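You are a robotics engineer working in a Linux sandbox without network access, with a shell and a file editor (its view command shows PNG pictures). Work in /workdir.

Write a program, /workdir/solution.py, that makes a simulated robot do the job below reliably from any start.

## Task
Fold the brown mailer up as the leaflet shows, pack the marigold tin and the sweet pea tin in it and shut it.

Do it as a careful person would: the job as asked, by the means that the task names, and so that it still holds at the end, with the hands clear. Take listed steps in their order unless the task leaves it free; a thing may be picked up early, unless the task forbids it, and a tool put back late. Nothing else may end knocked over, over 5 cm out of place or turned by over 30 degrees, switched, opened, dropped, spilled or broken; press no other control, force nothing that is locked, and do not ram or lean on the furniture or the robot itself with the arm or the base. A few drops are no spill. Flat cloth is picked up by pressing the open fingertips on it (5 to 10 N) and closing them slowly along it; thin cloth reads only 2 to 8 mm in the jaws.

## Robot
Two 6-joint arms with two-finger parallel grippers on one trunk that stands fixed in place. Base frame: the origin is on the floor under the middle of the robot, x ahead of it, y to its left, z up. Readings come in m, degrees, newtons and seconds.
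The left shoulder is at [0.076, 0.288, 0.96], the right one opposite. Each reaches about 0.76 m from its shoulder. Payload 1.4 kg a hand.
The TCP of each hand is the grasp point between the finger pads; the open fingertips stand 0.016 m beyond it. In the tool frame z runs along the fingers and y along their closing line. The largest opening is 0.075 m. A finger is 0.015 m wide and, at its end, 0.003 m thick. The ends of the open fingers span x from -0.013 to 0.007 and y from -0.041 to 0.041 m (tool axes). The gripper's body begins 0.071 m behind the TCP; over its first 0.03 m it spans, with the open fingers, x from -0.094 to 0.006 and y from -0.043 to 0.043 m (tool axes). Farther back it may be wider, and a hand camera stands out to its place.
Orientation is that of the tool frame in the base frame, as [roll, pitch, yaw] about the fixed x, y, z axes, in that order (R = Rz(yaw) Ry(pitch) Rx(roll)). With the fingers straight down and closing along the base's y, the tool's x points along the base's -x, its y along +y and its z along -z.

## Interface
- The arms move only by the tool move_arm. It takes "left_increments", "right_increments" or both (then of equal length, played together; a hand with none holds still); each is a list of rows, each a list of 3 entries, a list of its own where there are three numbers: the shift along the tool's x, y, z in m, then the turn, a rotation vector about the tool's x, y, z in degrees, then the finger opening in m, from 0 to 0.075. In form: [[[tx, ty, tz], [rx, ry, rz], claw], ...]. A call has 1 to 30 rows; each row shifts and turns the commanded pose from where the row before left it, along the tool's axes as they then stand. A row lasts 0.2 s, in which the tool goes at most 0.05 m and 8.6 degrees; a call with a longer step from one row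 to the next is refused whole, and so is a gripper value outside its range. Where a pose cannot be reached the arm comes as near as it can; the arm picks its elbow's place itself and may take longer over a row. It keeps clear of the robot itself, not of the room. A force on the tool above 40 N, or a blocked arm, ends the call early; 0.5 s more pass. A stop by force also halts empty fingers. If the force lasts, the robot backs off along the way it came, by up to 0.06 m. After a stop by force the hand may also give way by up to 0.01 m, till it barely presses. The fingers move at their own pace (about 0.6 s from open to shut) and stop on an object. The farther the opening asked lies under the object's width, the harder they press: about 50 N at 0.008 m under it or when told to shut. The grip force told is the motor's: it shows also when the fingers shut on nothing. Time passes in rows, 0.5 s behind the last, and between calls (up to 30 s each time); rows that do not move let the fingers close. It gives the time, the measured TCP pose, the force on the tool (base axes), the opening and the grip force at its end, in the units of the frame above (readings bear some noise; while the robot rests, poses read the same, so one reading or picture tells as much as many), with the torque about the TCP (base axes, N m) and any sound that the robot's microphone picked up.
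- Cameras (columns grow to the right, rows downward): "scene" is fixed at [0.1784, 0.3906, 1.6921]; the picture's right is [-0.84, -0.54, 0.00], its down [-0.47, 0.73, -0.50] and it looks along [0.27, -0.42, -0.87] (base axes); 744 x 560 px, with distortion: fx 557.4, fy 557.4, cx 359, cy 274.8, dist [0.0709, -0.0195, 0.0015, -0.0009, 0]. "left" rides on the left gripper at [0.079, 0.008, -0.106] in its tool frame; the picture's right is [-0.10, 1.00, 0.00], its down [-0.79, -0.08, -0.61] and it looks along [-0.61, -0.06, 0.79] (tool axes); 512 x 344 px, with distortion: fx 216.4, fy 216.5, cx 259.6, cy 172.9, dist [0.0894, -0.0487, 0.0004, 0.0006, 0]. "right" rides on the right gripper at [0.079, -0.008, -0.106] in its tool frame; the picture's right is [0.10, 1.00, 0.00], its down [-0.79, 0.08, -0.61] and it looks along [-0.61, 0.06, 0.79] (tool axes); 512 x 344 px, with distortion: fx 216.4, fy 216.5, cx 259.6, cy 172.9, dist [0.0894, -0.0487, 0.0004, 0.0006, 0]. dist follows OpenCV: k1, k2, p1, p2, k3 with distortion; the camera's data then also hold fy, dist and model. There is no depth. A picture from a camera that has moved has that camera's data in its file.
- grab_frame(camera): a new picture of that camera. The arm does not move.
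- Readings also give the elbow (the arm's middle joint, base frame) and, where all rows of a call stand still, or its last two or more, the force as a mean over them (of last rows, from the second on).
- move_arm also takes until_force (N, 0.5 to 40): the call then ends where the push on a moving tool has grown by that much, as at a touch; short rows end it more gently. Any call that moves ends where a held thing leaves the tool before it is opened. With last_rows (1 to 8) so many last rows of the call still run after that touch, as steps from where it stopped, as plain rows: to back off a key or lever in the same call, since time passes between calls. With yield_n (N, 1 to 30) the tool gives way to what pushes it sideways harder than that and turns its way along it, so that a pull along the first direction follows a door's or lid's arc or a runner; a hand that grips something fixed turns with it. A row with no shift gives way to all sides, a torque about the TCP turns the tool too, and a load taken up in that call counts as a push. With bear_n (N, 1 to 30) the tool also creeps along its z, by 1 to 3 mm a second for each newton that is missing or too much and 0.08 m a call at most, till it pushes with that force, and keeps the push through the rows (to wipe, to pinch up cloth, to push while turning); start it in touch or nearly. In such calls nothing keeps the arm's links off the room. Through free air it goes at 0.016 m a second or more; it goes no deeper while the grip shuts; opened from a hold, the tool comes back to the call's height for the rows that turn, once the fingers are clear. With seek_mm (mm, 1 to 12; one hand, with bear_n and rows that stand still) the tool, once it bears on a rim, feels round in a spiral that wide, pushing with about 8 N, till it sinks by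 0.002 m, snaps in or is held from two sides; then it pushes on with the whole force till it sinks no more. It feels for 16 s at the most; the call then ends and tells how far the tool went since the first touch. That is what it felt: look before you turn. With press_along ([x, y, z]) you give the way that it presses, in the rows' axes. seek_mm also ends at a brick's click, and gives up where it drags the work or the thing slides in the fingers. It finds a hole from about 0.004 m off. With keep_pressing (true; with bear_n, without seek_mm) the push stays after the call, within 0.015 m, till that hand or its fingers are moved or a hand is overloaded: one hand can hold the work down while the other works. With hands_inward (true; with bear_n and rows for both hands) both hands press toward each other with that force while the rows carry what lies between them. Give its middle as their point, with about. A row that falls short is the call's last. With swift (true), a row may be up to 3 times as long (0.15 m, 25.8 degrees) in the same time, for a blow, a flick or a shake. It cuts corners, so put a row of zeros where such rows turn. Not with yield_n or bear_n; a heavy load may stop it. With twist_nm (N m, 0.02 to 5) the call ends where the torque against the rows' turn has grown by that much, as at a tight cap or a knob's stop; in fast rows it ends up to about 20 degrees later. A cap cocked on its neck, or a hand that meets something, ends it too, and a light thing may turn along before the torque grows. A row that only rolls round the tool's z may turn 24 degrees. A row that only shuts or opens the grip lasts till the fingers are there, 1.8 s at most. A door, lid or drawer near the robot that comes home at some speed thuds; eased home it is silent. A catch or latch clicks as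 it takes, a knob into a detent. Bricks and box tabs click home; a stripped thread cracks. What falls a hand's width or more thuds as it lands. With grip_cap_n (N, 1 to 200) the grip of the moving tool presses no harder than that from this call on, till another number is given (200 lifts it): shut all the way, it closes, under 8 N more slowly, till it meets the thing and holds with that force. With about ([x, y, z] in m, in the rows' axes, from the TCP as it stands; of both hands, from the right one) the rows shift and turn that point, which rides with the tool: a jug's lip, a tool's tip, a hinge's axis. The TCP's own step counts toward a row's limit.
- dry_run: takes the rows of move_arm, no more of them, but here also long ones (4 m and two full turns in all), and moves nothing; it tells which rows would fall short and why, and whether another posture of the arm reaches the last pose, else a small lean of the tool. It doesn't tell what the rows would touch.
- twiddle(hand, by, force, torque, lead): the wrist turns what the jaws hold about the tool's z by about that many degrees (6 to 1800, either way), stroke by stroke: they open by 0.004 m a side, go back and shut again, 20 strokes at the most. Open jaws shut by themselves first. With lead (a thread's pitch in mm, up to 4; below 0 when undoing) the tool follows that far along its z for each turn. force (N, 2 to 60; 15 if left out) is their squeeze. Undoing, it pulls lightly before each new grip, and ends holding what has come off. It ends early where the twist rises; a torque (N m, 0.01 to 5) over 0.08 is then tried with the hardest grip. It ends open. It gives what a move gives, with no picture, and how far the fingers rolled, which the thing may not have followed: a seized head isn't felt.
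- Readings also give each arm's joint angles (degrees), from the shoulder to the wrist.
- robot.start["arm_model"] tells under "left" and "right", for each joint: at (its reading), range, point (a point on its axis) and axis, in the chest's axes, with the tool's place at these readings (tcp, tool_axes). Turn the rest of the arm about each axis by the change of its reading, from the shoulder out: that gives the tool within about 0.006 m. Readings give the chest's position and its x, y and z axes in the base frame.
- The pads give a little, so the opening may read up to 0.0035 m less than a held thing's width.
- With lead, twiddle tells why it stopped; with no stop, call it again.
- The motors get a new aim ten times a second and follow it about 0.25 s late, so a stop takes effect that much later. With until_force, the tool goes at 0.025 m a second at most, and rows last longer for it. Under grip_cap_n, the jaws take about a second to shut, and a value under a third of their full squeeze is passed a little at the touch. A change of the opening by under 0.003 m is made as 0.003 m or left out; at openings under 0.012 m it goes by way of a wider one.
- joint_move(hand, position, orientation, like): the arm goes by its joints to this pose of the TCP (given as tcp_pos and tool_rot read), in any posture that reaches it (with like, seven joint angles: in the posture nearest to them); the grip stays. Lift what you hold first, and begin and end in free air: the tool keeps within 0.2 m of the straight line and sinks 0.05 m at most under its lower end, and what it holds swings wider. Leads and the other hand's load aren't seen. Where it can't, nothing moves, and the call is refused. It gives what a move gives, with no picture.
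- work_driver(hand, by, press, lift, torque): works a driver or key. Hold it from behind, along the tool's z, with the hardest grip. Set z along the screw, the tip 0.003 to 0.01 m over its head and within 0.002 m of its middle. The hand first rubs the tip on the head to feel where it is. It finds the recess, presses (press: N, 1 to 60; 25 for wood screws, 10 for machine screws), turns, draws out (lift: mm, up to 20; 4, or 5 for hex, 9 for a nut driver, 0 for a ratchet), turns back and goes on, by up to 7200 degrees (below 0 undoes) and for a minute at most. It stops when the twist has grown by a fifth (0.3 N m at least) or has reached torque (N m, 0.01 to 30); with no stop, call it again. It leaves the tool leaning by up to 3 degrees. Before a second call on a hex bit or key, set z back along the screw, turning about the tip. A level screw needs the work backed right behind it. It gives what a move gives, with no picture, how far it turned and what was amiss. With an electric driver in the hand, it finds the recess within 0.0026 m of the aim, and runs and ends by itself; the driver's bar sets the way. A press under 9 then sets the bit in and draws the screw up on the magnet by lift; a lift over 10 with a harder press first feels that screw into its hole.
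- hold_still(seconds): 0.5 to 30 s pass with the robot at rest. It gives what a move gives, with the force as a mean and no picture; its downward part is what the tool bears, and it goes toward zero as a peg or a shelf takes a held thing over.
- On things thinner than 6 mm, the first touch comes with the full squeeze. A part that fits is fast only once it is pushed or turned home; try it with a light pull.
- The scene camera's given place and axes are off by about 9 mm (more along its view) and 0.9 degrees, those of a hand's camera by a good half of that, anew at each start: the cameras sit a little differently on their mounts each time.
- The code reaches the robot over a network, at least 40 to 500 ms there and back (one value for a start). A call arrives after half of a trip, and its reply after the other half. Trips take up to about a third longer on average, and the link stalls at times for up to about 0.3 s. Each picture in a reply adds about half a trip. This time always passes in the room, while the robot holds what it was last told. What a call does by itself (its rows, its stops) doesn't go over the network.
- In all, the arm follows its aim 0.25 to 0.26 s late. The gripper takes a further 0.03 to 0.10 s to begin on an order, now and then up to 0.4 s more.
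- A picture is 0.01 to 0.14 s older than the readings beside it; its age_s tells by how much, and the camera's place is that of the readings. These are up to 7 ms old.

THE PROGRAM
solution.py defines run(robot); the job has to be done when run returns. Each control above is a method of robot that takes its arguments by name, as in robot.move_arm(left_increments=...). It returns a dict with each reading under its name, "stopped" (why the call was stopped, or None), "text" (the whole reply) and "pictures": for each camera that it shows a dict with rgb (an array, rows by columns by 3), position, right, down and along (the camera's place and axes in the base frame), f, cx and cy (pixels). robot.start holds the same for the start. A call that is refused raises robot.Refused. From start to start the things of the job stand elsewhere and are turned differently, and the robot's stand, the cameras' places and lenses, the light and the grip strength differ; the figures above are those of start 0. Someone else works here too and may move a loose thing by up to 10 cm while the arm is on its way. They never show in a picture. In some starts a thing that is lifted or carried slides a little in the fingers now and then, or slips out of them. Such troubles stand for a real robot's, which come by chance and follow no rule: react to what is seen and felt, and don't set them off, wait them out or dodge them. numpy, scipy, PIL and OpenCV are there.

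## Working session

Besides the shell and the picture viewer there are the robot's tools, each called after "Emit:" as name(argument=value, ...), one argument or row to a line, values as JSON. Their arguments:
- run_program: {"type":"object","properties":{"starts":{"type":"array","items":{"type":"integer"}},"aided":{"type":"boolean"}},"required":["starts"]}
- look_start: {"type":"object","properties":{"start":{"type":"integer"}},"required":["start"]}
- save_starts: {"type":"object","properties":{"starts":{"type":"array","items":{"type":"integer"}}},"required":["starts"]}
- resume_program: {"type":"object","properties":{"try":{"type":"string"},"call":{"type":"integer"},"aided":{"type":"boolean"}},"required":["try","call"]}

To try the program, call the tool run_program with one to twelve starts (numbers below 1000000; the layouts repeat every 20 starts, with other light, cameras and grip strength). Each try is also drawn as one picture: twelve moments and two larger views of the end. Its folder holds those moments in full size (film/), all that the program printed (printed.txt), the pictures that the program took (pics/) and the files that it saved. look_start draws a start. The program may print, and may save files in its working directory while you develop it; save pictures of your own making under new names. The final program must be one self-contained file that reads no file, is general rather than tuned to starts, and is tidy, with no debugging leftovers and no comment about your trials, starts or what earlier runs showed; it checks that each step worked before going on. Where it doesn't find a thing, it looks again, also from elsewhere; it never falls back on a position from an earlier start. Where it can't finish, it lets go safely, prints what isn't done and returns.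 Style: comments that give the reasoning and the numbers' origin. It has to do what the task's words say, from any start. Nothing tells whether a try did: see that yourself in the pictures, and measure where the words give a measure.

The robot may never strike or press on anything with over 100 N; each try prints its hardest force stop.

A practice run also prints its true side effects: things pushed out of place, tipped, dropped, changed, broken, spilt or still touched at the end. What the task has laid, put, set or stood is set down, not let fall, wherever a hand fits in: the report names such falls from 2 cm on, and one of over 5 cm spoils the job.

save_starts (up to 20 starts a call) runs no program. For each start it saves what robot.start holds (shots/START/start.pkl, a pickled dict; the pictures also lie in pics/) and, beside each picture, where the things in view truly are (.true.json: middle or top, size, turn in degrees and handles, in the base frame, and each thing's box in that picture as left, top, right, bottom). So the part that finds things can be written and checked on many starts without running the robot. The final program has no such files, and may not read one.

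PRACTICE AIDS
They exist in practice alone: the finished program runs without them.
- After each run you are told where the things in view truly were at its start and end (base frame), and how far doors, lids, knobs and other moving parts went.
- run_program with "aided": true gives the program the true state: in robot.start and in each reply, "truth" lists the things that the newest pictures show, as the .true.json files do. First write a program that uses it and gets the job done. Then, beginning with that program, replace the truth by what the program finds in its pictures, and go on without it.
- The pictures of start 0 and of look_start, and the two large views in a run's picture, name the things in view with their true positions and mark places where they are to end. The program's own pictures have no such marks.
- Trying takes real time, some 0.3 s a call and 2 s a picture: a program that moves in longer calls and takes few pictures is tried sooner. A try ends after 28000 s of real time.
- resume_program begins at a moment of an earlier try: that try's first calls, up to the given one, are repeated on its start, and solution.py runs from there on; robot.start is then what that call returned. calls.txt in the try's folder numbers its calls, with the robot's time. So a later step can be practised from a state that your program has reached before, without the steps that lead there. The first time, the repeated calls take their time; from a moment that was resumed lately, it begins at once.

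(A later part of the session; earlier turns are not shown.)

Emit:
run_program(
  starts=[133,135,136,138,141,142,145,146,147,149,154,159],
)

```text
start 133: the program ran to its end; ended at 2483 s after 964 calls; force stops 1, the hardest at 40 N; side effects: none; picture: runs/103_start133/film.png
truly, at the start (base frame, m): brown mailer middle [0.329, 0.071, 0.741], turned -116.0 degrees; marigold tin middle [0.344, -0.22, 0.764], turned -47.0 degrees; brown mailer inside top [0.332, 0.069, 0.742], turned -116.0 degrees; sweet pea tin middle [0.407, -0.153, 0.766], turned -39.0 degrees; brown mailer left front ear middle [0.306, 0.201, 0.741], turned to 0.0 degrees (shut 90.0, open 0.0); brown mailer front wall middle [0.258, 0.106, 0.741], turned to 0.0 degrees (shut 90.0, open 0.0); brown mailer left outer wall middle [0.378, 0.171, 0.741], turned to 0.0 degrees (shut 90.0, open 0.0); brown mailer left wall top middle [0.391, 0.197, 0.741], turned to 0.0 degrees (shut 90.0, open 0.0); seed tin board middle [0.375, -0.187, 0.747], turned -43.0 degrees; brown mailer left inner wall middle [0.403, 0.221, 0.741], turned to 0.0 degrees (shut 90.0, open 0.0); brown mailer left back ear middle [0.446, 0.132, 0.741], turned to 0.0 degrees (shut 90.0, open 0.0); brown mailer back wall middle [0.4, 0.035, 0.741], turned to 0.0 degrees (shut 90.0, open 0.0); brown mailer right front ear middle [0.212, 0.009, 0.741], turned to -0.0 degrees (shut 90.0, open 0.0); brown mailer right outer wall middle [0.279, -0.03, 0.741], turned to -0.0 degrees (shut 90.0, open 0.0); brown mailer right inner wall middle [0.254, -0.08, 0.741], turned to -0.0 degrees (shut 90.0, open 0.0); brown mailer right back ear middle [0.351, -0.059, 0.741], turned to 0.0 degrees (shut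 90.0, open 0.0)
truly, at the end (base frame, m): seed tin board middle [0.382, -0.191, 0.745], turned -49.0 degrees; brown mailer right wall top middle [0.274, 0.116, 0.793], turned to 88.0 degrees (shut 90.0, open 0.0)
truly, parts that move: brown mailer left front ear turns from 90 (shut) to 0 (open) degrees: 0 at the start, -69.3 to 164.5 on the way, 89.5 at the end; brown mailer front wall turns from 90 (shut) to 0 (open) degrees: 0 at the start, 0 to 161.4 on the way, 89.5 at the end; brown mailer left outer wall turns from 90 (shut) to 0 (open) degrees: 0 at the start, 0 to 90.5 on the way, 89.5 at the end; brown mailer left wall top turns from 90 (shut) to 0 (open) degrees: 0 at the start, 0 to 102.7 on the way, 88.6 at the end; brown mailer left inner wall turns from 90 (shut) to 0 (open) degrees: 0 at the start, -0.5 to 99.7 on the way, 90.6 at the end; brown mailer left back ear turns from 90 (shut) to 0 (open) degrees: 0 at the start, -72.8 to 172 on the way, 89.5 at the end; brown mailer back wall turns from 90 (shut) to 0 (open) degrees: 0 at the start, -0.1 to 162.9 on the way, 91 at the end; brown mailer right front ear turns from 90 (shut) to 0 (open) degrees: -0 at the start, -69.3 to 162.7 on the way, 89.5 at the end
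DONE 964 calls, cpu 409 again: {'plif': 2, 'pff': 2, 'sbw': 2} help 0

start 135: the program ran to its end; ended at 2842 s after 946 calls; force stops 1, the hardest at 40 N; side effects: none; picture: runs/103_start135/film.png
truly, at the start (base frame, m): brown mailer middle [0.392, 0.082, 0.741], turned -122.0 degrees; marigold tin middle [0.423, -0.194, 0.764], turned -116.0 degrees; brown mailer inside top [0.395, 0.08, 0.742], turned -122.0 degrees; sweet pea tin middle [0.508, -0.228, 0.764], turned -108.0 degrees; brown mailer front wall middle [0.325, 0.125, 0.741], turned to 0.0 degrees (shut 90.0, open 0.0); brown mailer right front ear middle [0.269, 0.034, 0.741], turned to -0.0 degrees (shut 90.0, open 0.0); brown mailer right outer wall middle [0.332, -0.012, 0.741], turned to -0.0 degrees (shut 90.0, open 0.0); brown mailer left front ear middle [0.383, 0.214, 0.741], turned to -0.0 degrees (shut 90.0, open 0.0); brown mailer right wall top middle [0.317, -0.036, 0.741], turned to 0.0 degrees (shut 90.0, open 0.0); brown mailer left outer wall middle [0.452, 0.177, 0.741], turned to -0.0 degrees (shut 90.0, open 0.0); brown mailer back wall middle [0.459, 0.04, 0.741], turned to -0.0 degrees (shut 90.0, open 0.0); brown mailer right inner wall middle [0.302, -0.06, 0.741], turned to 0.0 degrees (shut 90.0, open 0.0); brown mailer right back ear middle [0.401, -0.049, 0.741], turned to 0.0 degrees (shut 90.0, open 0.0); brown mailer left wall top middle [0.467, 0.201, 0.741], turned to 0.0 degrees (shut 90.0, open 0.0); brown mailer left back ear middle [0.515, 0.131, 0.741], turned to 0.0 degrees (shut 90.0, open 0.0); brown mailer left inner wall middle [0.482, 0.224, 0.741], turned to 0.0 degrees (shut 90.0, open 0.0)
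truly, at the end (base frame, m): seed tin board middle [0.466, -0.211, 0.745], turned -112.0 degrees
truly, parts that move: brown mailer front wall turns from 90 (shut) to 0 (open) degrees: 0 at the start, 0 to 162.8 on the way, 89.3 at the end; brown mailer right front ear turns from 90 (shut) to 0 (open) degrees: -0 at the start, -71.7 to 157.3 on the way, 89.5 at the end; brown mailer right outer wall turns from 90 (shut) to 0 (open) degrees: -0 at the start, -0.1 to 90.5 on the way, 89.5 at the end; brown mailer left front ear turns from 90 (shut) to 0 (open) degrees: -0 at the start, -71.7 to 166.8 on the way, 89.5 at the end; brown mailer right wall top turns from 90 (shut) to 0 (open) degrees: 0 at the start, 0 to 103.4 on the way, 88.1 at the end; brown mailer left outer wall turns from 90 (shut) to 0 (open) degrees: -0 at the start, -0.1 to 90.5 on the way, 89.5 at the end; brown mailer back wall turns from 90 (shut) to 0 (open) degrees: -0 at the start, -0.1 to 150.7 on the way, 91.2 at the end; brown mailer right inner wall turns from 90 (shut) to 0 (open) degrees: 0 at the start, -0.4 to 106.2 on the way, 91.8 at the end
DONE 946 calls, cpu 363 again: {'frbei': 2, 'frw': 2} help 0

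start 136: the program ran to its end; ended at 2674 s after 971 calls; force stops 0; side effects: none; picture: runs/103_start136/film.png
truly, at the start (base frame, m): brown mailer middle [0.371, 0.231, 0.741], turned -61.0 degrees; marigold tin middle [0.487, -0.13, 0.764], turned 95.0 degrees; brown mailer inside top [0.374, 0.233, 0.742], turned -61.0 degrees; sweet pea tin middle [0.396, -0.144, 0.764], turned 103.0 degrees; brown mailer front wall middle [0.301, 0.193, 0.741], turned to 0.0 degrees (shut 90.0, open 0.0); brown mailer right front ear middle [0.354, 0.1, 0.741], turned to -0.0 degrees (shut 90.0, open 0.0); brown mailer left front ear middle [0.251, 0.287, 0.741], turned to -0.0 degrees (shut 90.0, open 0.0); brown mailer right outer wall middle [0.425, 0.133, 0.741], turned to -0.0 degrees (shut 90.0, open 0.0); brown mailer left outer wall middle [0.317, 0.329, 0.741], turned to -0.0 degrees (shut 90.0, open 0.0); brown mailer right wall top middle [0.438, 0.109, 0.741], turned to 0.0 degrees (shut 90.0, open 0.0); brown mailer left wall top middle [0.303, 0.354, 0.741], turned to 0.0 degrees (shut 90.0, open 0.0); brown mailer back wall middle [0.44, 0.27, 0.741], turned to -0.0 degrees (shut 90.0, open 0.0); brown mailer right inner wall middle [0.452, 0.084, 0.741], turned to 0.0 degrees (shut 90.0, open 0.0); brown mailer left inner wall middle [0.289, 0.379, 0.741], turned to 0.0 degrees (shut 90.0, open 0.0); brown mailer right back ear middle [0.49, 0.176, 0.741], turned to 0.0 degrees (shut 90.0, open 0.0); brown mailer left back ear middle [0.387, 0.362, 0.741], turned to 0.0 degrees (shut 90.0, open 0.0)
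truly, at the end (base frame, m): brown mailer middle [0.344, 0.087, 0.741], turned 153.0 degrees; brown mailer right front ear middle [0.283, 0.152, 0.766], turned to 89.5 degrees (shut 90.0, open 0.0); seed tin board middle [0.442, -0.137, 0.745], turned 99.0 degrees; brown mailer right wall top middle [0.269, 0.125, 0.793], turned to 88.6 degrees (shut 90.0, open 0.0)
truly, parts that move: brown mailer front wall turns from 90 (shut) to 0 (open) degrees: 0 at the start, 0 to 161.3 on the way, 89.7 at the end; brown mailer right front ear turns from 90 (shut) to 0 (open) degrees: -0 at the start, -67.7 to 160.6 on the way, 89.5 at the end; brown mailer left front ear turns from 90 (shut) to 0 (open) degrees: -0 at the start, -67.7 to 164.8 on the way, 89.5 at the end; brown mailer right outer wall turns from 90 (shut) to 0 (open) degrees: -0 at the start, -0.1 to 90.5 on the way, 89.5 at the end; brown mailer left outer wall turns from 90 (shut) to 0 (open) degrees: -0 at the start, -0.1 to 90.5 on the way, 89.5 at the end; brown mailer right wall top turns from 90 (shut) to 0 (open) degrees: 0 at the start, 0 to 100.1 on the way, 88.6 at the end; brown mailer left wall top turns from 90 (shut) to 0 (open) degrees: 0 at the start, -0.3 to 102.4 on the way, 88.1 at the end; brown mailer back wall turns from 90 (shut) to 0 (open) degrees: -0 at the start, -0.1 to 162.9 on the way, 90.8 at the end
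DONE 971 calls, cpu 361 again: {'prif': 2, 'sbw': 2} help 0

start 138: the program ran to its end; ended at 2837 s after 1018 calls; force stops 0; side effects: none; picture: runs/103_start138/film.png
truly, at the start (base frame, m): brown mailer middle [0.259, 0.19, 0.741], turned -73.0 degrees; marigold tin middle [0.341, -0.149, 0.764], turned -130.0 degrees; brown mailer inside top [0.262, 0.191, 0.742], turned -73.0 degrees; sweet pea tin middle [0.415, -0.204, 0.764], turned -122.0 degrees; brown mailer back wall middle [0.335, 0.212, 0.741], turned to -0.0 degrees (shut 90.0, open 0.0); brown mailer lid middle [0.41, 0.235, 0.741], turned to -0.0 degrees (shut 90.0, open 0.0); brown mailer left back ear middle [0.303, 0.314, 0.741], turned to 0.0 degrees (shut 90.0, open 0.0); brown mailer right back ear middle [0.364, 0.11, 0.741], turned to 0.0 degrees (shut 90.0, open 0.0); brown mailer left lid wing middle [0.384, 0.328, 0.741], turned to 0.0 degrees (shut 90.0, open 0.0); brown mailer right lid wing middle [0.439, 0.143, 0.741], turned to 0.0 degrees (shut 90.0, open 0.0); brown mailer left outer wall middle [0.227, 0.297, 0.741], turned to -0.0 degrees (shut 90.0, open 0.0); brown mailer right outer wall middle [0.291, 0.082, 0.741], turned to -0.0 degrees (shut 90.0, open 0.0); brown mailer front wall middle [0.183, 0.167, 0.741], turned to 0.0 degrees (shut 90.0, open 0.0); brown mailer tuck flap middle [0.482, 0.256, 0.741], turned to -0.0 degrees (shut 90.0, open 0.0); brown mailer left wall top middle [0.218, 0.324, 0.741], turned to 0.0 degrees (shut 90.0, open 0.0); brown mailer right wall top middle [0.299, 0.055, 0.741], turned to 0.0 degrees (shut 90.0, open 0.0)
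truly, at the end (base frame, m): brown mailer front wall middle [0.294, 0.161, 0.767], turned to 89.0 degrees (shut 90.0, open 0.0); brown mailer tuck flap middle [0.293, 0.159, 0.766], turned to 88.7 degrees (shut 90.0, open 0.0); seed tin board middle [0.378, -0.176, 0.745], turned -126.0 degrees; brown mailer right wall top middle [0.202, 0.121, 0.793], turned to 87.4 degrees (shut 90.0, open 0.0); brown mailer lid middle [0.285, 0.108, 0.791], turned to 90.8 degrees (shut 90.0, open 0.0); brown mailer right lid wing middle [0.211, 0.121, 0.772], turned to 98.0 degrees (shut 90.0, open 0.0); brown mailer right outer wall middle [0.2, 0.121, 0.767], turned to 89.5 degrees (shut 90.0, open 0.0)
truly, parts that move: brown mailer back wall turns from 90 (shut) to 0 (open) degrees: -0 at the start, -0.1 to 164.6 on the way, 91.4 at the end; brown mailer lid turns from 90 (shut) to 0 (open) degrees: -0 at the start, -51.1 to 90.9 on the way, 90.8 at the end; brown mailer left back ear turns from 90 (shut) to 0 (open) degrees: 0 at the start, -79.6 to 166.6 on the way, 89.5 at the end; brown mailer right back ear turns from 90 (shut) to 0 (open) degrees: 0 at the start, -79.6 to 162.8 on the way, 89.5 at the end; brown mailer left lid wing turns from 90 (shut) to 0 (open) degrees: 0 at the start, 0 to 172 on the way, 98.4 at the end; brown mailer right lid wing turns from 90 (shut) to 0 (open) degrees: 0 at the start, 0 to 172 on the way, 98 at the end; brown mailer left outer wall turns from 90 (shut) to 0 (open) degrees: -0 at the start, -0.1 to 90.5 on the way, 89.5 at the end; brown mailer right outer wall turns from 90 (shut) to 0 (open) degrees: -0 at the start, -0.1 to 90.5 on the way, 89.5 at the end
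DONE 1018 calls, cpu 397 again: {'frw': 2, 'pmt': 2} help 0

start 141: the program ran to its end; ended at 235 s after 79 calls; force stops 0; side effects: none; picture: runs/103_start141/film.png
truly, at the start (base frame, m): brown mailer middle [0.205, 0.174, 0.741], turned -76.0 degrees; marigold tin middle [0.243, -0.078, 0.764], turned -97.0 degrees; brown mailer inside top [0.209, 0.175, 0.742], turned -76.0 degrees; sweet pea tin middle [0.335, -0.082, 0.764], turned -88.0 degrees; brown mailer right inner wall middle [0.245, 0.011, 0.741], turned to -0.0 degrees (shut 90.0, open 0.0); seed tin board middle [0.289, -0.08, 0.745], turned -92.0 degrees; brown mailer right wall top middle [0.239, 0.038, 0.741], turned to -0.0 degrees (shut 90.0, open 0.0); brown mailer right outer wall middle [0.232, 0.065, 0.741], turned to -0.0 degrees (shut 90.0, open 0.0); brown mailer right back ear middle [0.306, 0.089, 0.741], turned to 0.0 degrees (shut 90.0, open 0.0); brown mailer right front ear middle [0.155, 0.052, 0.741], turned to -0.0 degrees (shut 90.0, open 0.0); brown mailer lid middle [0.358, 0.212, 0.741], turned to -0.0 degrees (shut 90.0, open 0.0); brown mailer back wall middle [0.282, 0.193, 0.741], turned to -0.0 degrees (shut 90.0, open 0.0); brown mailer left lid wing middle [0.337, 0.306, 0.741], turned to 0.0 degrees (shut 90.0, open 0.0); brown mailer left back ear middle [0.255, 0.296, 0.741], turned to 0.0 degrees (shut 90.0, open 0.0); brown mailer tuck flap middle [0.431, 0.23, 0.741], turned to -0.0 degrees (shut 90.0, open 0.0); brown mailer right lid wing middle [0.383, 0.118, 0.741], turned to 0.0 degrees (shut 90.0, open 0.0)
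truly, at the end (base frame, m): brown mailer middle [0.205, 0.174, 0.741], turned -76.0 degrees; marigold tin middle [0.243, -0.078, 0.764], turned -97.0 degrees; brown mailer inside top [0.209, 0.175, 0.742], turned -76.0 degrees; sweet pea tin middle [0.335, -0.082, 0.764], turned -88.0 degrees; seed tin board middle [0.289, -0.08, 0.745], turned -92.0 degrees; brown mailer right inner wall middle [0.245, 0.011, 0.741], turned to -0.0 degrees (shut 90.0, open 0.0); brown mailer right wall top middle [0.239, 0.038, 0.741], turned to 0.0 degrees (shut 90.0, open 0.0); brown mailer right outer wall middle [0.232, 0.065, 0.741], turned to -0.0 degrees (shut 90.0, open 0.0); brown mailer right back ear middle [0.306, 0.089, 0.741], turned to 0.0 degrees (shut 90.0, open 0.0); brown mailer left lid wing middle [0.337, 0.306, 0.741], turned to 0.0 degrees (shut 90.0, open 0.0); brown mailer right lid wing middle [0.383, 0.118, 0.741], turned to 0.0 degrees (shut 90.0, open 0.0); brown mailer right front ear middle [0.155, 0.052, 0.741], turned to 0.0 degrees (shut 90.0, open 0.0); brown mailer left back ear middle [0.255, 0.296, 0.741], turned to 0.0 degrees (shut 90.0, open 0.0); brown mailer left inner wall middle [0.165, 0.338, 0.741], turned to -0.0 degrees (shut 90.0, open 0.0); brown mailer left wall top middle [0.172, 0.31, 0.741], turned to -0.0 degrees (shut 90.0, open 0.0); brown mailer left outer wall middle [0.178, 0.283, 0.741], turned to 0.0 degrees (shut 90.0, open 0.0)
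truly, parts that move: brown mailer right inner wall turns from 90 (shut) to 0 (open) degrees: -0 at the start, -0 to -0 on the way, -0 at the end; brown mailer right wall top turns from 90 (shut) to 0 (open) degrees: -0 at the start, -0 to -0 on the way, 0 at the end; brown mailer right outer wall turns from 90 (shut) to 0 (open) degrees: -0 at the start, -0 to -0 on the way, -0 at the end; brown mailer right back ear turns from 90 (shut) to 0 (open) degrees: 0 at the start, 0 to 0 on the way, 0 at the end; brown mailer right front ear turns from 90 (shut) to 0 (open) degrees: -0 at the start, -0 to -0 on the way, 0 at the end; brown mailer lid turns from 90 (shut) to 0 (open) degrees: -0 at the start, -0 to -0 on the way, -0 at the end; brown mailer back wall turns from 90 (shut) to 0 (open) degrees: -0 at the start, -0 to -0 on the way, 0 at the end; brown mailer left lid wing turns from 90 (shut) to 0 (open) degrees: 0 at the start, 0 to 0 on the way, 0 at the end
CRASH AttributeError("Can't get local object 'setup.<locals>.<lambda>'") [('finish', 'self.attempt(task, later)'), ('attempt', "B.task=task.name; R=B.robot; save_state(B); say('%d %s'%(R.n,short(task.name)))"), ('save_state', "d['things']={n:t.__dict__ for n,t in B.things.items()}; W.states[R.n]=pickle.dum")] 79 calls, cpu 17 again: {} help 0

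start 142: the program ran to its end; ended at 229 s after 78 calls; force stops 0; side effects: none; picture: runs/103_start142/film.png
truly, at the start (base frame, m): brown mailer middle [0.29, 0.258, 0.741], turned -86.0 degrees; marigold tin middle [0.412, -0.043, 0.764], turned 90.0 degrees; brown mailer inside top [0.294, 0.259, 0.742], turned -86.0 degrees; sweet pea tin middle [0.32, -0.05, 0.764], turned 99.0 degrees; brown mailer front wall middle [0.211, 0.253, 0.741], turned to 0.0 degrees (shut 90.0, open 0.0); brown mailer left outer wall middle [0.282, 0.37, 0.741], turned to -0.0 degrees (shut 90.0, open 0.0); brown mailer left front ear middle [0.204, 0.359, 0.741], turned to -0.0 degrees (shut 90.0, open 0.0); brown mailer back wall middle [0.369, 0.264, 0.741], turned to -0.0 degrees (shut 90.0, open 0.0); brown mailer left wall top middle [0.28, 0.398, 0.741], turned to 0.0 degrees (shut 90.0, open 0.0); brown mailer left back ear middle [0.36, 0.371, 0.741], turned to 0.0 degrees (shut 90.0, open 0.0); brown mailer left inner wall middle [0.278, 0.426, 0.741], turned to 0.0 degrees (shut 90.0, open 0.0); brown mailer right outer wall middle [0.298, 0.147, 0.741], turned to -0.0 degrees (shut 90.0, open 0.0); brown mailer right front ear middle [0.22, 0.146, 0.741], turned to -0.0 degrees (shut 90.0, open 0.0); brown mailer right back ear middle [0.375, 0.158, 0.741], turned to 0.0 degrees (shut 90.0, open 0.0); brown mailer right wall top middle [0.3, 0.119, 0.741], turned to 0.0 degrees (shut 90.0, open 0.0); brown mailer lid middle [0.447, 0.27, 0.741], turned to -0.0 degrees (shut 90.0, open 0.0)
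truly, at the end (base frame, m): brown mailer middle [0.291, 0.26, 0.741], turned -86.0 degrees; marigold tin middle [0.412, -0.043, 0.764], turned 90.0 degrees; brown mailer inside top [0.295, 0.26, 0.742], turned -86.0 degrees; sweet pea tin middle [0.32, -0.05, 0.764], turned 99.0 degrees; seed tin board middle [0.366, -0.046, 0.745], turned 94.0 degrees; brown mailer right inner wall middle [0.303, 0.092, 0.741], turned to -0.0 degrees (shut 90.0, open 0.0); brown mailer right wall top middle [0.301, 0.12, 0.741], turned to -0.0 degrees (shut 90.0, open 0.0); brown mailer right back ear middle [0.376, 0.159, 0.741], turned to 0.0 degrees (shut 90.0, open 0.0); brown mailer right outer wall middle [0.299, 0.148, 0.741], turned to 0.0 degrees (shut 90.0, open 0.0); brown mailer left back ear middle [0.361, 0.372, 0.741], turned to 0.0 degrees (shut 90.0, open 0.0); brown mailer left lid wing middle [0.443, 0.368, 0.741], turned to 0.0 degrees (shut 90.0, open 0.0); brown mailer back wall middle [0.37, 0.266, 0.741], turned to -0.0 degrees (shut 90.0, open 0.0); brown mailer left outer wall middle [0.282, 0.372, 0.741], turned to 0.0 degrees (shut 90.0, open 0.0); brown mailer right lid wing middle [0.457, 0.175, 0.741], turned to 0.0 degrees (shut 90.0, open 0.0); brown mailer left wall top middle [0.28, 0.4, 0.741], turned to -0.0 degrees (shut 90.0, open 0.0); brown mailer lid middle [0.448, 0.271, 0.741], turned to 0.0 degrees (shut 90.0, open 0.0)
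truly, parts that move: brown mailer front wall turns from 90 (shut) to 0 (open) degrees: 0 at the start, 0 to 0 on the way, 0 at the end; brown mailer left outer wall turns from 90 (shut) to 0 (open) degrees: -0 at the start, -0 to -0 on the way, 0 at the end; brown mailer left front ear turns from 90 (shut) to 0 (open) degrees: -0 at the start, -0 to -0 on the way, 0 at the end; brown mailer back wall turns from 90 (shut) to 0 (open) degrees: -0 at the start, -0 to -0 on the way, -0 at the end; brown mailer left wall top turns from 90 (shut) to 0 (open) degrees: 0 at the start, 0 to 0 on the way, -0 at the end; brown mailer left back ear turns from 90 (shut) to 0 (open) degrees: 0 at the start, 0 to 0 on the way, 0 at the end; brown mailer left inner wall turns from 90 (shut) to 0 (open) degrees: 0 at the start, 0 to 0 on the way, -0 at the end; brown mailer right outer wall turns from 90 (shut) to 0 (open) degrees: -0 at the start, -0 to -0 on the way, 0 at the end
CRASH AttributeError("Can't get local object 'setup.<locals>.<lambda>'") [('finish', 'self.attempt(task, later)'), ('attempt', "B.task=task.name; R=B.robot; save_state(B); say('%d %s'%(R.n,short(task.name)))"), ('save_state', "d['things']={n:t.__dict__ for n,t in B.things.items()}; W.states[R.n]=pickle.dum")] 78 calls, cpu 16 again: {} help 0

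start 145: the program ran to its end; ended at 2715 s after 1040 calls; force stops 0; side effects: none; picture: runs/103_start145/film.png
truly, at the start (base frame, m): brown mailer middle [0.336, 0.158, 0.741], turned -87.0 degrees; marigold tin middle [0.469, -0.187, 0.764], turned 33.0 degrees; brown mailer inside top [0.34, 0.158, 0.742], turned -87.0 degrees; sweet pea tin middle [0.414, -0.113, 0.764], turned 41.0 degrees; brown mailer left outer wall middle [0.329, 0.269, 0.741], turned to -0.0 degrees (shut 90.0, open 0.0); brown mailer left wall top middle [0.328, 0.298, 0.741], turned to 0.0 degrees (shut 90.0, open 0.0); brown mailer left front ear middle [0.252, 0.26, 0.741], turned to -0.0 degrees (shut 90.0, open 0.0); brown mailer left back ear middle [0.408, 0.269, 0.741], turned to 0.0 degrees (shut 90.0, open 0.0); brown mailer left inner wall middle [0.326, 0.325, 0.741], turned to 0.0 degrees (shut 90.0, open 0.0); brown mailer front wall middle [0.257, 0.153, 0.741], turned to 0.0 degrees (shut 90.0, open 0.0); brown mailer back wall middle [0.415, 0.162, 0.741], turned to -0.0 degrees (shut 90.0, open 0.0); brown mailer left lid wing middle [0.49, 0.263, 0.741], turned to 0.0 degrees (shut 90.0, open 0.0); brown mailer lid middle [0.494, 0.167, 0.741], turned to -0.0 degrees (shut 90.0, open 0.0); brown mailer right outer wall middle [0.342, 0.046, 0.741], turned to -0.0 degrees (shut 90.0, open 0.0); brown mailer right front ear middle [0.264, 0.047, 0.741], turned to -0.0 degrees (shut 90.0, open 0.0); brown mailer right back ear middle [0.42, 0.056, 0.741], turned to 0.0 degrees (shut 90.0, open 0.0)
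truly, at the end (base frame, m): brown mailer middle [0.352, 0.057, 0.741], turned 135.0 degrees; brown mailer right wall top middle [0.293, 0.116, 0.793], turned to 87.9 degrees (shut 90.0, open 0.0); brown mailer right outer wall middle [0.291, 0.118, 0.767], turned to 89.5 degrees (shut 90.0, open 0.0)
truly, parts that move: brown mailer left outer wall turns from 90 (shut) to 0 (open) degrees: -0 at the start, -0.1 to 90.5 on the way, 89.5 at the end; brown mailer left wall top turns from 90 (shut) to 0 (open) degrees: 0 at the start, 0 to 102.3 on the way, 88.8 at the end; brown mailer left front ear turns from 90 (shut) to 0 (open) degrees: -0 at the start, -72.8 to 165.2 on the way, 89.5 at the end; brown mailer left back ear turns from 90 (shut) to 0 (open) degrees: 0 at the start, -73.4 to 171.3 on the way, 89.5 at the end; brown mailer left inner wall turns from 90 (shut) to 0 (open) degrees: 0 at the start, -0.4 to 108.2 on the way, 91 at the end; brown mailer front wall turns from 90 (shut) to 0 (open) degrees: 0 at the start, 0 to 162.9 on the way, 89.7 at the end; brown mailer back wall turns from 90 (shut) to 0 (open) degrees: -0 at the start, -1.1 to 163.1 on the way, 90.8 at the end; brown mailer left lid wing turns from 90 (shut) to 0 (open) degrees: 0 at the start, 0 to 172 on the way, 97.9 at the end
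DONE 1040 calls, cpu 374 again: {'prif': 2, 'pff': 2, 'rfw': 2, 'flw': 2} help 0

start 146: the program ran to its end; ended at 2950 s after 1004 calls; force stops 0; side effects: none; picture: runs/103_start146/film.png
truly, at the start (base frame, m): brown mailer middle [0.439, 0.224, 0.741], turned -109.0 degrees; marigold tin middle [0.475, -0.135, 0.764], turned -60.0 degrees; brown mailer inside top [0.443, 0.222, 0.742], turned -109.0 degrees; sweet pea tin middle [0.551, -0.083, 0.764], turned -51.0 degrees; brown mailer front wall middle [0.364, 0.25, 0.741], turned to 0.0 degrees (shut 90.0, open 0.0); brown mailer right front ear middle [0.33, 0.149, 0.741], turned to -0.0 degrees (shut 90.0, open 0.0); brown mailer right outer wall middle [0.402, 0.118, 0.741], turned to -0.0 degrees (shut 90.0, open 0.0); brown mailer right wall top middle [0.393, 0.091, 0.741], turned to 0.0 degrees (shut 90.0, open 0.0); brown mailer left front ear middle [0.401, 0.35, 0.741], turned to -0.0 degrees (shut 90.0, open 0.0); brown mailer right inner wall middle [0.384, 0.065, 0.741], turned to 0.0 degrees (shut 90.0, open 0.0); brown mailer left outer wall middle [0.476, 0.329, 0.741], turned to -0.0 degrees (shut 90.0, open 0.0); brown mailer back wall middle [0.514, 0.197, 0.741], turned to -0.0 degrees (shut 90.0, open 0.0); brown mailer right back ear middle [0.478, 0.097, 0.741], turned to 0.0 degrees (shut 90.0, open 0.0); brown mailer left wall top middle [0.485, 0.356, 0.741], turned to 0.0 degrees (shut 90.0, open 0.0); brown mailer left inner wall middle [0.495, 0.382, 0.741], turned to 0.0 degrees (shut 90.0, open 0.0); brown mailer left back ear middle [0.548, 0.299, 0.741], turned to 0.0 degrees (shut 90.0, open 0.0)
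truly, at the end (base frame, m): 
truly, parts that move: brown mailer front wall turns from 90 (shut) to 0 (open) degrees: 0 at the start, 0 to 163.6 on the way, 89.5 at the end; brown mailer right front ear turns from 90 (shut) to 0 (open) degrees: -0 at the start, -75.9 to 161 on the way, 89.5 at the end; brown mailer right outer wall turns from 90 (shut) to 0 (open) degrees: -0 at the start, -0.1 to 90.5 on the way, 89.5 at the end; brown mailer right wall top turns from 90 (shut) to 0 (open) degrees: 0 at the start, 0 to 103.1 on the way, 88.5 at the end; brown mailer left front ear turns from 90 (shut) to 0 (open) degrees: -0 at the start, -75.9 to 162.5 on the way, 89.5 at the end; brown mailer right inner wall turns from 90 (shut) to 0 (open) degrees: 0 at the start, -0.4 to 101.4 on the way, 91.5 at the end; brown mailer left outer wall turns from 90 (shut) to 0 (open) degrees: -0 at the start, -0.1 to 90.5 on the way, 89.5 at the end; brown mailer back wall turns from 90 (shut) to 0 (open) degrees: -0 at the start, -0 to 162.5 on the way, 91 at the end
DONE 1004 calls, cpu 335 again: {'rfw': 2} help 0

start 147: the program ran to its end; ended at 220 s after 82 calls; force stops 0; side effects: none; picture: runs/103_start147/film.png
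truly, at the start (base frame, m): brown mailer middle [0.374, 0.243, 0.741], turned -101.0 degrees; marigold tin middle [0.401, -0.098, 0.764], turned -158.0 degrees; brown mailer inside top [0.378, 0.242, 0.742], turned -101.0 degrees; sweet pea tin middle [0.442, -0.181, 0.764], turned -150.0 degrees; brown mailer front wall middle [0.296, 0.258, 0.741], turned to 0.0 degrees (shut 90.0, open 0.0); brown mailer right front ear middle [0.276, 0.153, 0.741], turned to -0.0 degrees (shut 90.0, open 0.0); brown mailer left front ear middle [0.318, 0.362, 0.741], turned to -0.0 degrees (shut 90.0, open 0.0); brown mailer right outer wall middle [0.352, 0.133, 0.741], turned to -0.0 degrees (shut 90.0, open 0.0); brown mailer left outer wall middle [0.395, 0.352, 0.741], turned to -0.0 degrees (shut 90.0, open 0.0); brown mailer back wall middle [0.452, 0.227, 0.741], turned to -0.0 degrees (shut 90.0, open 0.0); brown mailer right wall top middle [0.346, 0.105, 0.741], turned to 0.0 degrees (shut 90.0, open 0.0); brown mailer left wall top middle [0.401, 0.38, 0.741], turned to 0.0 degrees (shut 90.0, open 0.0); brown mailer right inner wall middle [0.341, 0.078, 0.741], turned to 0.0 degrees (shut 90.0, open 0.0); brown mailer right back ear middle [0.429, 0.123, 0.741], turned to 0.0 degrees (shut 90.0, open 0.0); brown mailer left back ear middle [0.471, 0.332, 0.741], turned to 0.0 degrees (shut 90.0, open 0.0); brown mailer left inner wall middle [0.406, 0.407, 0.741], turned to 0.0 degrees (shut 90.0, open 0.0)
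truly, at the end (base frame, m): brown mailer middle [0.374, 0.243, 0.741], turned -101.0 degrees; marigold tin middle [0.401, -0.098, 0.764], turned -158.0 degrees; brown mailer inside top [0.378, 0.243, 0.742], turned -101.0 degrees; sweet pea tin middle [0.442, -0.181, 0.764], turned -150.0 degrees; seed tin board middle [0.421, -0.139, 0.745], turned -154.0 degrees; brown mailer left inner wall middle [0.407, 0.408, 0.741], turned to -0.0 degrees (shut 90.0, open 0.0); brown mailer left front ear middle [0.319, 0.363, 0.741], turned to 0.0 degrees (shut 90.0, open 0.0); brown mailer left wall top middle [0.402, 0.381, 0.741], turned to -0.0 degrees (shut 90.0, open 0.0); brown mailer left outer wall middle [0.396, 0.353, 0.741], turned to 0.0 degrees (shut 90.0, open 0.0); brown mailer right inner wall middle [0.341, 0.079, 0.741], turned to -0.0 degrees (shut 90.0, open 0.0); brown mailer left back ear middle [0.471, 0.333, 0.741], turned to 0.0 degrees (shut 90.0, open 0.0); brown mailer front wall middle [0.297, 0.259, 0.741], turned to 0.0 degrees (shut 90.0, open 0.0); brown mailer right wall top middle [0.347, 0.106, 0.741], turned to -0.0 degrees (shut 90.0, open 0.0); brown mailer right back ear middle [0.43, 0.124, 0.741], turned to 0.0 degrees (shut 90.0, open 0.0); yellow t-shirt middle [0.76, -0.356, 0.768], its own corners (two of the hem, then the upper outer ends) [[0.697, -0.338, 0.742], [0.726, -0.425, 0.742], [0.756, -0.452, 0.741], [0.716, -0.274, 0.741]], the middle of its top edge [0.86, -0.377, 0.742], 20% lying open; brown mailer right outer wall middle [0.352, 0.134, 0.741], turned to 0.0 degrees (shut 90.0, open 0.0)
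truly, parts that move: brown mailer front wall turns from 90 (shut) to 0 (open) degrees: 0 at the start, 0 to 0 on the way, 0 at the end; brown mailer right front ear turns from 90 (shut) to 0 (open) degrees: -0 at the start, -0 to -0 on the way, 0 at the end; brown mailer left front ear turns from 90 (shut) to 0 (open) degrees: -0 at the start, -0 to -0 on the way, 0 at the end; brown mailer right outer wall turns from 90 (shut) to 0 (open) degrees: -0 at the start, -0 to -0 on the way, 0 at the end; brown mailer left outer wall turns from 90 (shut) to 0 (open) degrees: -0 at the start, -0 to -0 on the way, 0 at the end; brown mailer back wall turns from 90 (shut) to 0 (open) degrees: -0 at the start, -0 to -0 on the way, -0 at the end; brown mailer right wall top turns from 90 (shut) to 0 (open) degrees: 0 at the start, 0 to 0 on the way, -0 at the end; brown mailer left wall top turns from 90 (shut) to 0 (open) degrees: 0 at the start, 0 to 0 on the way, -0 at the end
CRASH AttributeError("Can't get local object 'setup.<locals>.<lambda>'") [('finish', 'self.attempt(task, later)'), ('attempt', "B.task=task.name; R=B.robot; save_state(B); say('%d %s'%(R.n,short(task.name)))"), ('save_state', "d['things']={n:t.__dict__ for n,t in B.things.items()}; W.states[R.n]=pickle.dum")] 82 calls, cpu 16 again: {} help 0

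start 149: the program ran to its end; ended at 2642 s after 929 calls; force stops 0; side effects: none; picture: runs/103_start149/film.png
truly, at the start (base frame, m): brown mailer middle [0.31, 0.165, 0.741], turned -95.0 degrees; marigold tin middle [0.437, -0.232, 0.764], turned 49.0 degrees; brown mailer inside top [0.314, 0.165, 0.742], turned -95.0 degrees; sweet pea tin middle [0.363, -0.178, 0.764], turned 58.0 degrees; brown mailer back wall middle [0.39, 0.159, 0.741], turned to -0.0 degrees (shut 90.0, open 0.0); brown mailer left back ear middle [0.397, 0.265, 0.741], turned to 0.0 degrees (shut 90.0, open 0.0); brown mailer left outer wall middle [0.319, 0.277, 0.741], turned to -0.0 degrees (shut 90.0, open 0.0); brown mailer lid middle [0.468, 0.152, 0.741], turned to -0.0 degrees (shut 90.0, open 0.0); brown mailer front wall middle [0.231, 0.171, 0.741], turned to 0.0 degrees (shut 90.0, open 0.0); brown mailer left wall top middle [0.322, 0.305, 0.741], turned to 0.0 degrees (shut 90.0, open 0.0); brown mailer right back ear middle [0.379, 0.052, 0.741], turned to 0.0 degrees (shut 90.0, open 0.0); brown mailer right outer wall middle [0.301, 0.053, 0.741], turned to -0.0 degrees (shut 90.0, open 0.0); brown mailer left lid wing middle [0.477, 0.248, 0.741], turned to 0.0 degrees (shut 90.0, open 0.0); brown mailer left front ear middle [0.241, 0.278, 0.741], turned to -0.0 degrees (shut 90.0, open 0.0); brown mailer left inner wall middle [0.324, 0.333, 0.741], turned to 0.0 degrees (shut 90.0, open 0.0); brown mailer right wall top middle [0.299, 0.025, 0.741], turned to 0.0 degrees (shut 90.0, open 0.0)
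truly, at the end (base frame, m): brown mailer left wall top middle [0.327, 0.175, 0.793], turned to 88.2 degrees (shut 90.0, open 0.0); brown mailer left outer wall middle [0.326, 0.178, 0.767], turned to 89.5 degrees (shut 90.0, open 0.0); seed tin board middle [0.4, -0.205, 0.745], turned 53.0 degrees; brown mailer left inner wall middle [0.327, 0.173, 0.768], turned to 91.5 degrees (shut 90.0, open 0.0); brown mailer left lid wing middle [0.328, 0.166, 0.772], turned to 97.9 degrees (shut 90.0, open 0.0)
truly, parts that move: brown mailer back wall turns from 90 (shut) to 0 (open) degrees: -0 at the start, -0.2 to 162.7 on the way, 91.3 at the end; brown mailer left back ear turns from 90 (shut) to 0 (open) degrees: 0 at the start, -71.9 to 163.9 on the way, 89.5 at the end; brown mailer left outer wall turns from 90 (shut) to 0 (open) degrees: -0 at the start, -0.1 to 91.6 on the way, 89.5 at the end; brown mailer lid turns from 90 (shut) to 0 (open) degrees: -0 at the start, -50.8 to 91 on the way, 91 at the end; brown mailer front wall turns from 90 (shut) to 0 (open) degrees: 0 at the start, 0 to 152.1 on the way, 89.2 at the end; brown mailer left wall top turns from 90 (shut) to 0 (open) degrees: 0 at the start, -0.3 to 100.1 on the way, 88.2 at the end; brown mailer right back ear turns from 90 (shut) to 0 (open) degrees: 0 at the start, -71.9 to 155.8 on the way, 89.5 at the end; brown mailer right outer wall turns from 90 (shut) to 0 (open) degrees: -0 at the start, -0.1 to 90.5 on the way, 89.5 at the end
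DONE 929 calls, cpu 379 again: {'sbw': 2} help 0

start 154: the program ran to its end; ended at 228 s after 82 calls; force stops 0; side effects: none; picture: runs/103_start154/film.png
truly, at the start (base frame, m): brown mailer middle [0.327, 0.211, 0.741], turned -87.0 degrees; marigold tin middle [0.34, -0.239, 0.764], turned -46.0 degrees; brown mailer inside top [0.331, 0.211, 0.742], turned -87.0 degrees; sweet pea tin middle [0.402, -0.171, 0.764], turned -38.0 degrees; brown mailer back wall middle [0.406, 0.215, 0.741], turned to -0.0 degrees (shut 90.0, open 0.0); brown mailer left back ear middle [0.399, 0.321, 0.741], turned to 0.0 degrees (shut 90.0, open 0.0); brown mailer left outer wall middle [0.321, 0.323, 0.741], turned to -0.0 degrees (shut 90.0, open 0.0); brown mailer left wall top middle [0.32, 0.351, 0.741], turned to 0.0 degrees (shut 90.0, open 0.0); brown mailer lid middle [0.484, 0.219, 0.741], turned to -0.0 degrees (shut 90.0, open 0.0); brown mailer front wall middle [0.247, 0.208, 0.741], turned to 0.0 degrees (shut 90.0, open 0.0); brown mailer left lid wing middle [0.482, 0.315, 0.741], turned to 0.0 degrees (shut 90.0, open 0.0); brown mailer left front ear middle [0.244, 0.314, 0.741], turned to -0.0 degrees (shut 90.0, open 0.0); brown mailer left inner wall middle [0.319, 0.379, 0.741], turned to 0.0 degrees (shut 90.0, open 0.0); brown mailer right back ear middle [0.409, 0.108, 0.741], turned to 0.0 degrees (shut 90.0, open 0.0); brown mailer right outer wall middle [0.332, 0.099, 0.741], turned to -0.0 degrees (shut 90.0, open 0.0); brown mailer right lid wing middle [0.491, 0.122, 0.741], turned to 0.0 degrees (shut 90.0, open 0.0)
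truly, at the end (base frame, m): brown mailer middle [0.326, 0.211, 0.741], turned -87.0 degrees; marigold tin middle [0.34, -0.239, 0.764], turned -46.0 degrees; brown mailer inside top [0.33, 0.212, 0.742], turned -87.0 degrees; sweet pea tin middle [0.402, -0.171, 0.764], turned -38.0 degrees; seed tin board middle [0.371, -0.205, 0.745], turned -42.0 degrees; brown mailer left inner wall middle [0.319, 0.379, 0.741], turned to -0.0 degrees (shut 90.0, open 0.0); brown mailer left wall top middle [0.32, 0.352, 0.741], turned to -0.0 degrees (shut 90.0, open 0.0); brown mailer left outer wall middle [0.321, 0.323, 0.741], turned to 0.0 degrees (shut 90.0, open 0.0); brown mailer left front ear middle [0.244, 0.314, 0.741], turned to 0.0 degrees (shut 90.0, open 0.0); yellow t-shirt middle [0.66, -0.356, 0.768], its own corners (two of the hem, then the upper outer ends) [[0.597, -0.338, 0.742], [0.626, -0.425, 0.742], [0.656, -0.452, 0.741], [0.616, -0.274, 0.741]], the middle of its top edge [0.76, -0.377, 0.742], 20% lying open; brown mailer left back ear middle [0.399, 0.322, 0.741], turned to 0.0 degrees (shut 90.0, open 0.0); brown mailer right inner wall middle [0.334, 0.043, 0.741], turned to -0.0 degrees (shut 90.0, open 0.0); brown mailer left lid wing middle [0.482, 0.315, 0.741], turned to 0.0 degrees (shut 90.0, open 0.0); brown mailer right wall top middle [0.333, 0.071, 0.741], turned to -0.0 degrees (shut 90.0, open 0.0); brown mailer front wall middle [0.247, 0.208, 0.741], turned to 0.0 degrees (shut 90.0, open 0.0); brown mailer back wall middle [0.406, 0.215, 0.741], turned to -0.0 degrees (shut 90.0, open 0.0)
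truly, parts that move: brown mailer back wall turns from 90 (shut) to 0 (open) degrees: -0 at the start, -0 to -0 on the way, -0 at the end; brown mailer left back ear turns from 90 (shut) to 0 (open) degrees: 0 at the start, 0 to 0 on the way, 0 at the end; brown mailer left outer wall turns from 90 (shut) to 0 (open) degrees: -0 at the start, -0 to -0 on the way, 0 at the end; brown mailer left wall top turns from 90 (shut) to 0 (open) degrees: 0 at the start, 0 to 0 on the way, -0 at the end; brown mailer lid turns from 90 (shut) to 0 (open) degrees: -0 at the start, -0 to -0 on the way, 0 at the end; brown mailer front wall turns from 90 (shut) to 0 (open) degrees: 0 at the start, 0 to 0 on the way, 0 at the end; brown mailer left lid wing turns from 90 (shut) to 0 (open) degrees: 0 at the start, 0 to 0 on the way, 0 at the end; brown mailer left front ear turns from 90 (shut) to 0 (open) degrees: -0 at the start, -0 to -0 on the way, 0 at the end
CRASH AttributeError("Can't get local object 'setup.<locals>.<lambda>'") [('finish', 'self.attempt(task, later)'), ('attempt', "B.task=task.name; R=B.robot; save_state(B); say('%d %s'%(R.n,short(task.name)))"), ('save_state', "d['things']={n:t.__dict__ for n,t in B.things.items()}; W.states[R.n]=pickle.dum")] 82 calls, cpu 16 again: {} help 0

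start 159: the program ran to its end; ended at 3321 s after 1203 calls; force stops 0; side effects: none; picture: runs/103_start159/film.png
truly, at the start (base frame, m): brown mailer middle [0.475, 0.219, 0.741], turned -94.0 degrees; marigold tin middle [0.554, -0.193, 0.764], turned -7.0 degrees; brown mailer inside top [0.479, 0.218, 0.742], turned -94.0 degrees; sweet pea tin middle [0.559, -0.102, 0.764], turned 1.0 degrees; brown mailer front wall middle [0.396, 0.225, 0.741], turned to 0.0 degrees (shut 90.0, open 0.0); brown mailer right front ear middle [0.389, 0.118, 0.741], turned to -0.0 degrees (shut 90.0, open 0.0); brown mailer right outer wall middle [0.466, 0.107, 0.741], turned to -0.0 degrees (shut 90.0, open 0.0); brown mailer right wall top middle [0.464, 0.079, 0.741], turned to 0.0 degrees (shut 90.0, open 0.0); brown mailer left front ear middle [0.405, 0.331, 0.741], turned to -0.0 degrees (shut 90.0, open 0.0); brown mailer right inner wall middle [0.462, 0.051, 0.741], turned to 0.0 degrees (shut 90.0, open 0.0); brown mailer left outer wall middle [0.483, 0.33, 0.741], turned to -0.0 degrees (shut 90.0, open 0.0); brown mailer back wall middle [0.554, 0.213, 0.741], turned to -0.0 degrees (shut 90.0, open 0.0); brown mailer right back ear middle [0.544, 0.106, 0.741], turned to 0.0 degrees (shut 90.0, open 0.0); brown mailer left wall top middle [0.485, 0.358, 0.741], turned to 0.0 degrees (shut 90.0, open 0.0); brown mailer left inner wall middle [0.488, 0.386, 0.741], turned to 0.0 degrees (shut 90.0, open 0.0); brown mailer left back ear middle [0.561, 0.319, 0.741], turned to 0.0 degrees (shut 90.0, open 0.0)
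truly, at the end (base frame, m): brown mailer middle [0.462, 0.076, 0.741], turned 177.0 degrees
truly, parts that move: brown mailer front wall turns from 90 (shut) to 0 (open) degrees: 0 at the start, 0 to 162.1 on the way, 89.1 at the end; brown mailer right front ear turns from 90 (shut) to 0 (open) degrees: -0 at the start, -71.3 to 169.8 on the way, 89.5 at the end; brown mailer right outer wall turns from 90 (shut) to 0 (open) degrees: -0 at the start, -0 to 90.5 on the way, 89.5 at the end; brown mailer right wall top turns from 90 (shut) to 0 (open) degrees: 0 at the start, -0.4 to 102.4 on the way, 88 at the end; brown mailer left front ear turns from 90 (shut) to 0 (open) degrees: -0 at the start, -71.3 to 172 on the way, 89.5 at the end; brown mailer right inner wall turns from 90 (shut) to 0 (open) degrees: 0 at the start, -0.3 to 100.8 on the way, 91.9 at the end; brown mailer left outer wall turns from 90 (shut) to 0 (open) degrees: -0 at the start, -0.1 to 90.8 on the way, 89.5 at the end; brown mailer back wall turns from 90 (shut) to 0 (open) degrees: -0 at the start, -0.4 to 147.5 on the way, 91.4 at the end
DONE 1203 calls, cpu 399 again: {'rfw': 2, 'sbw': 4, 'rrfi': 2} help 0
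```

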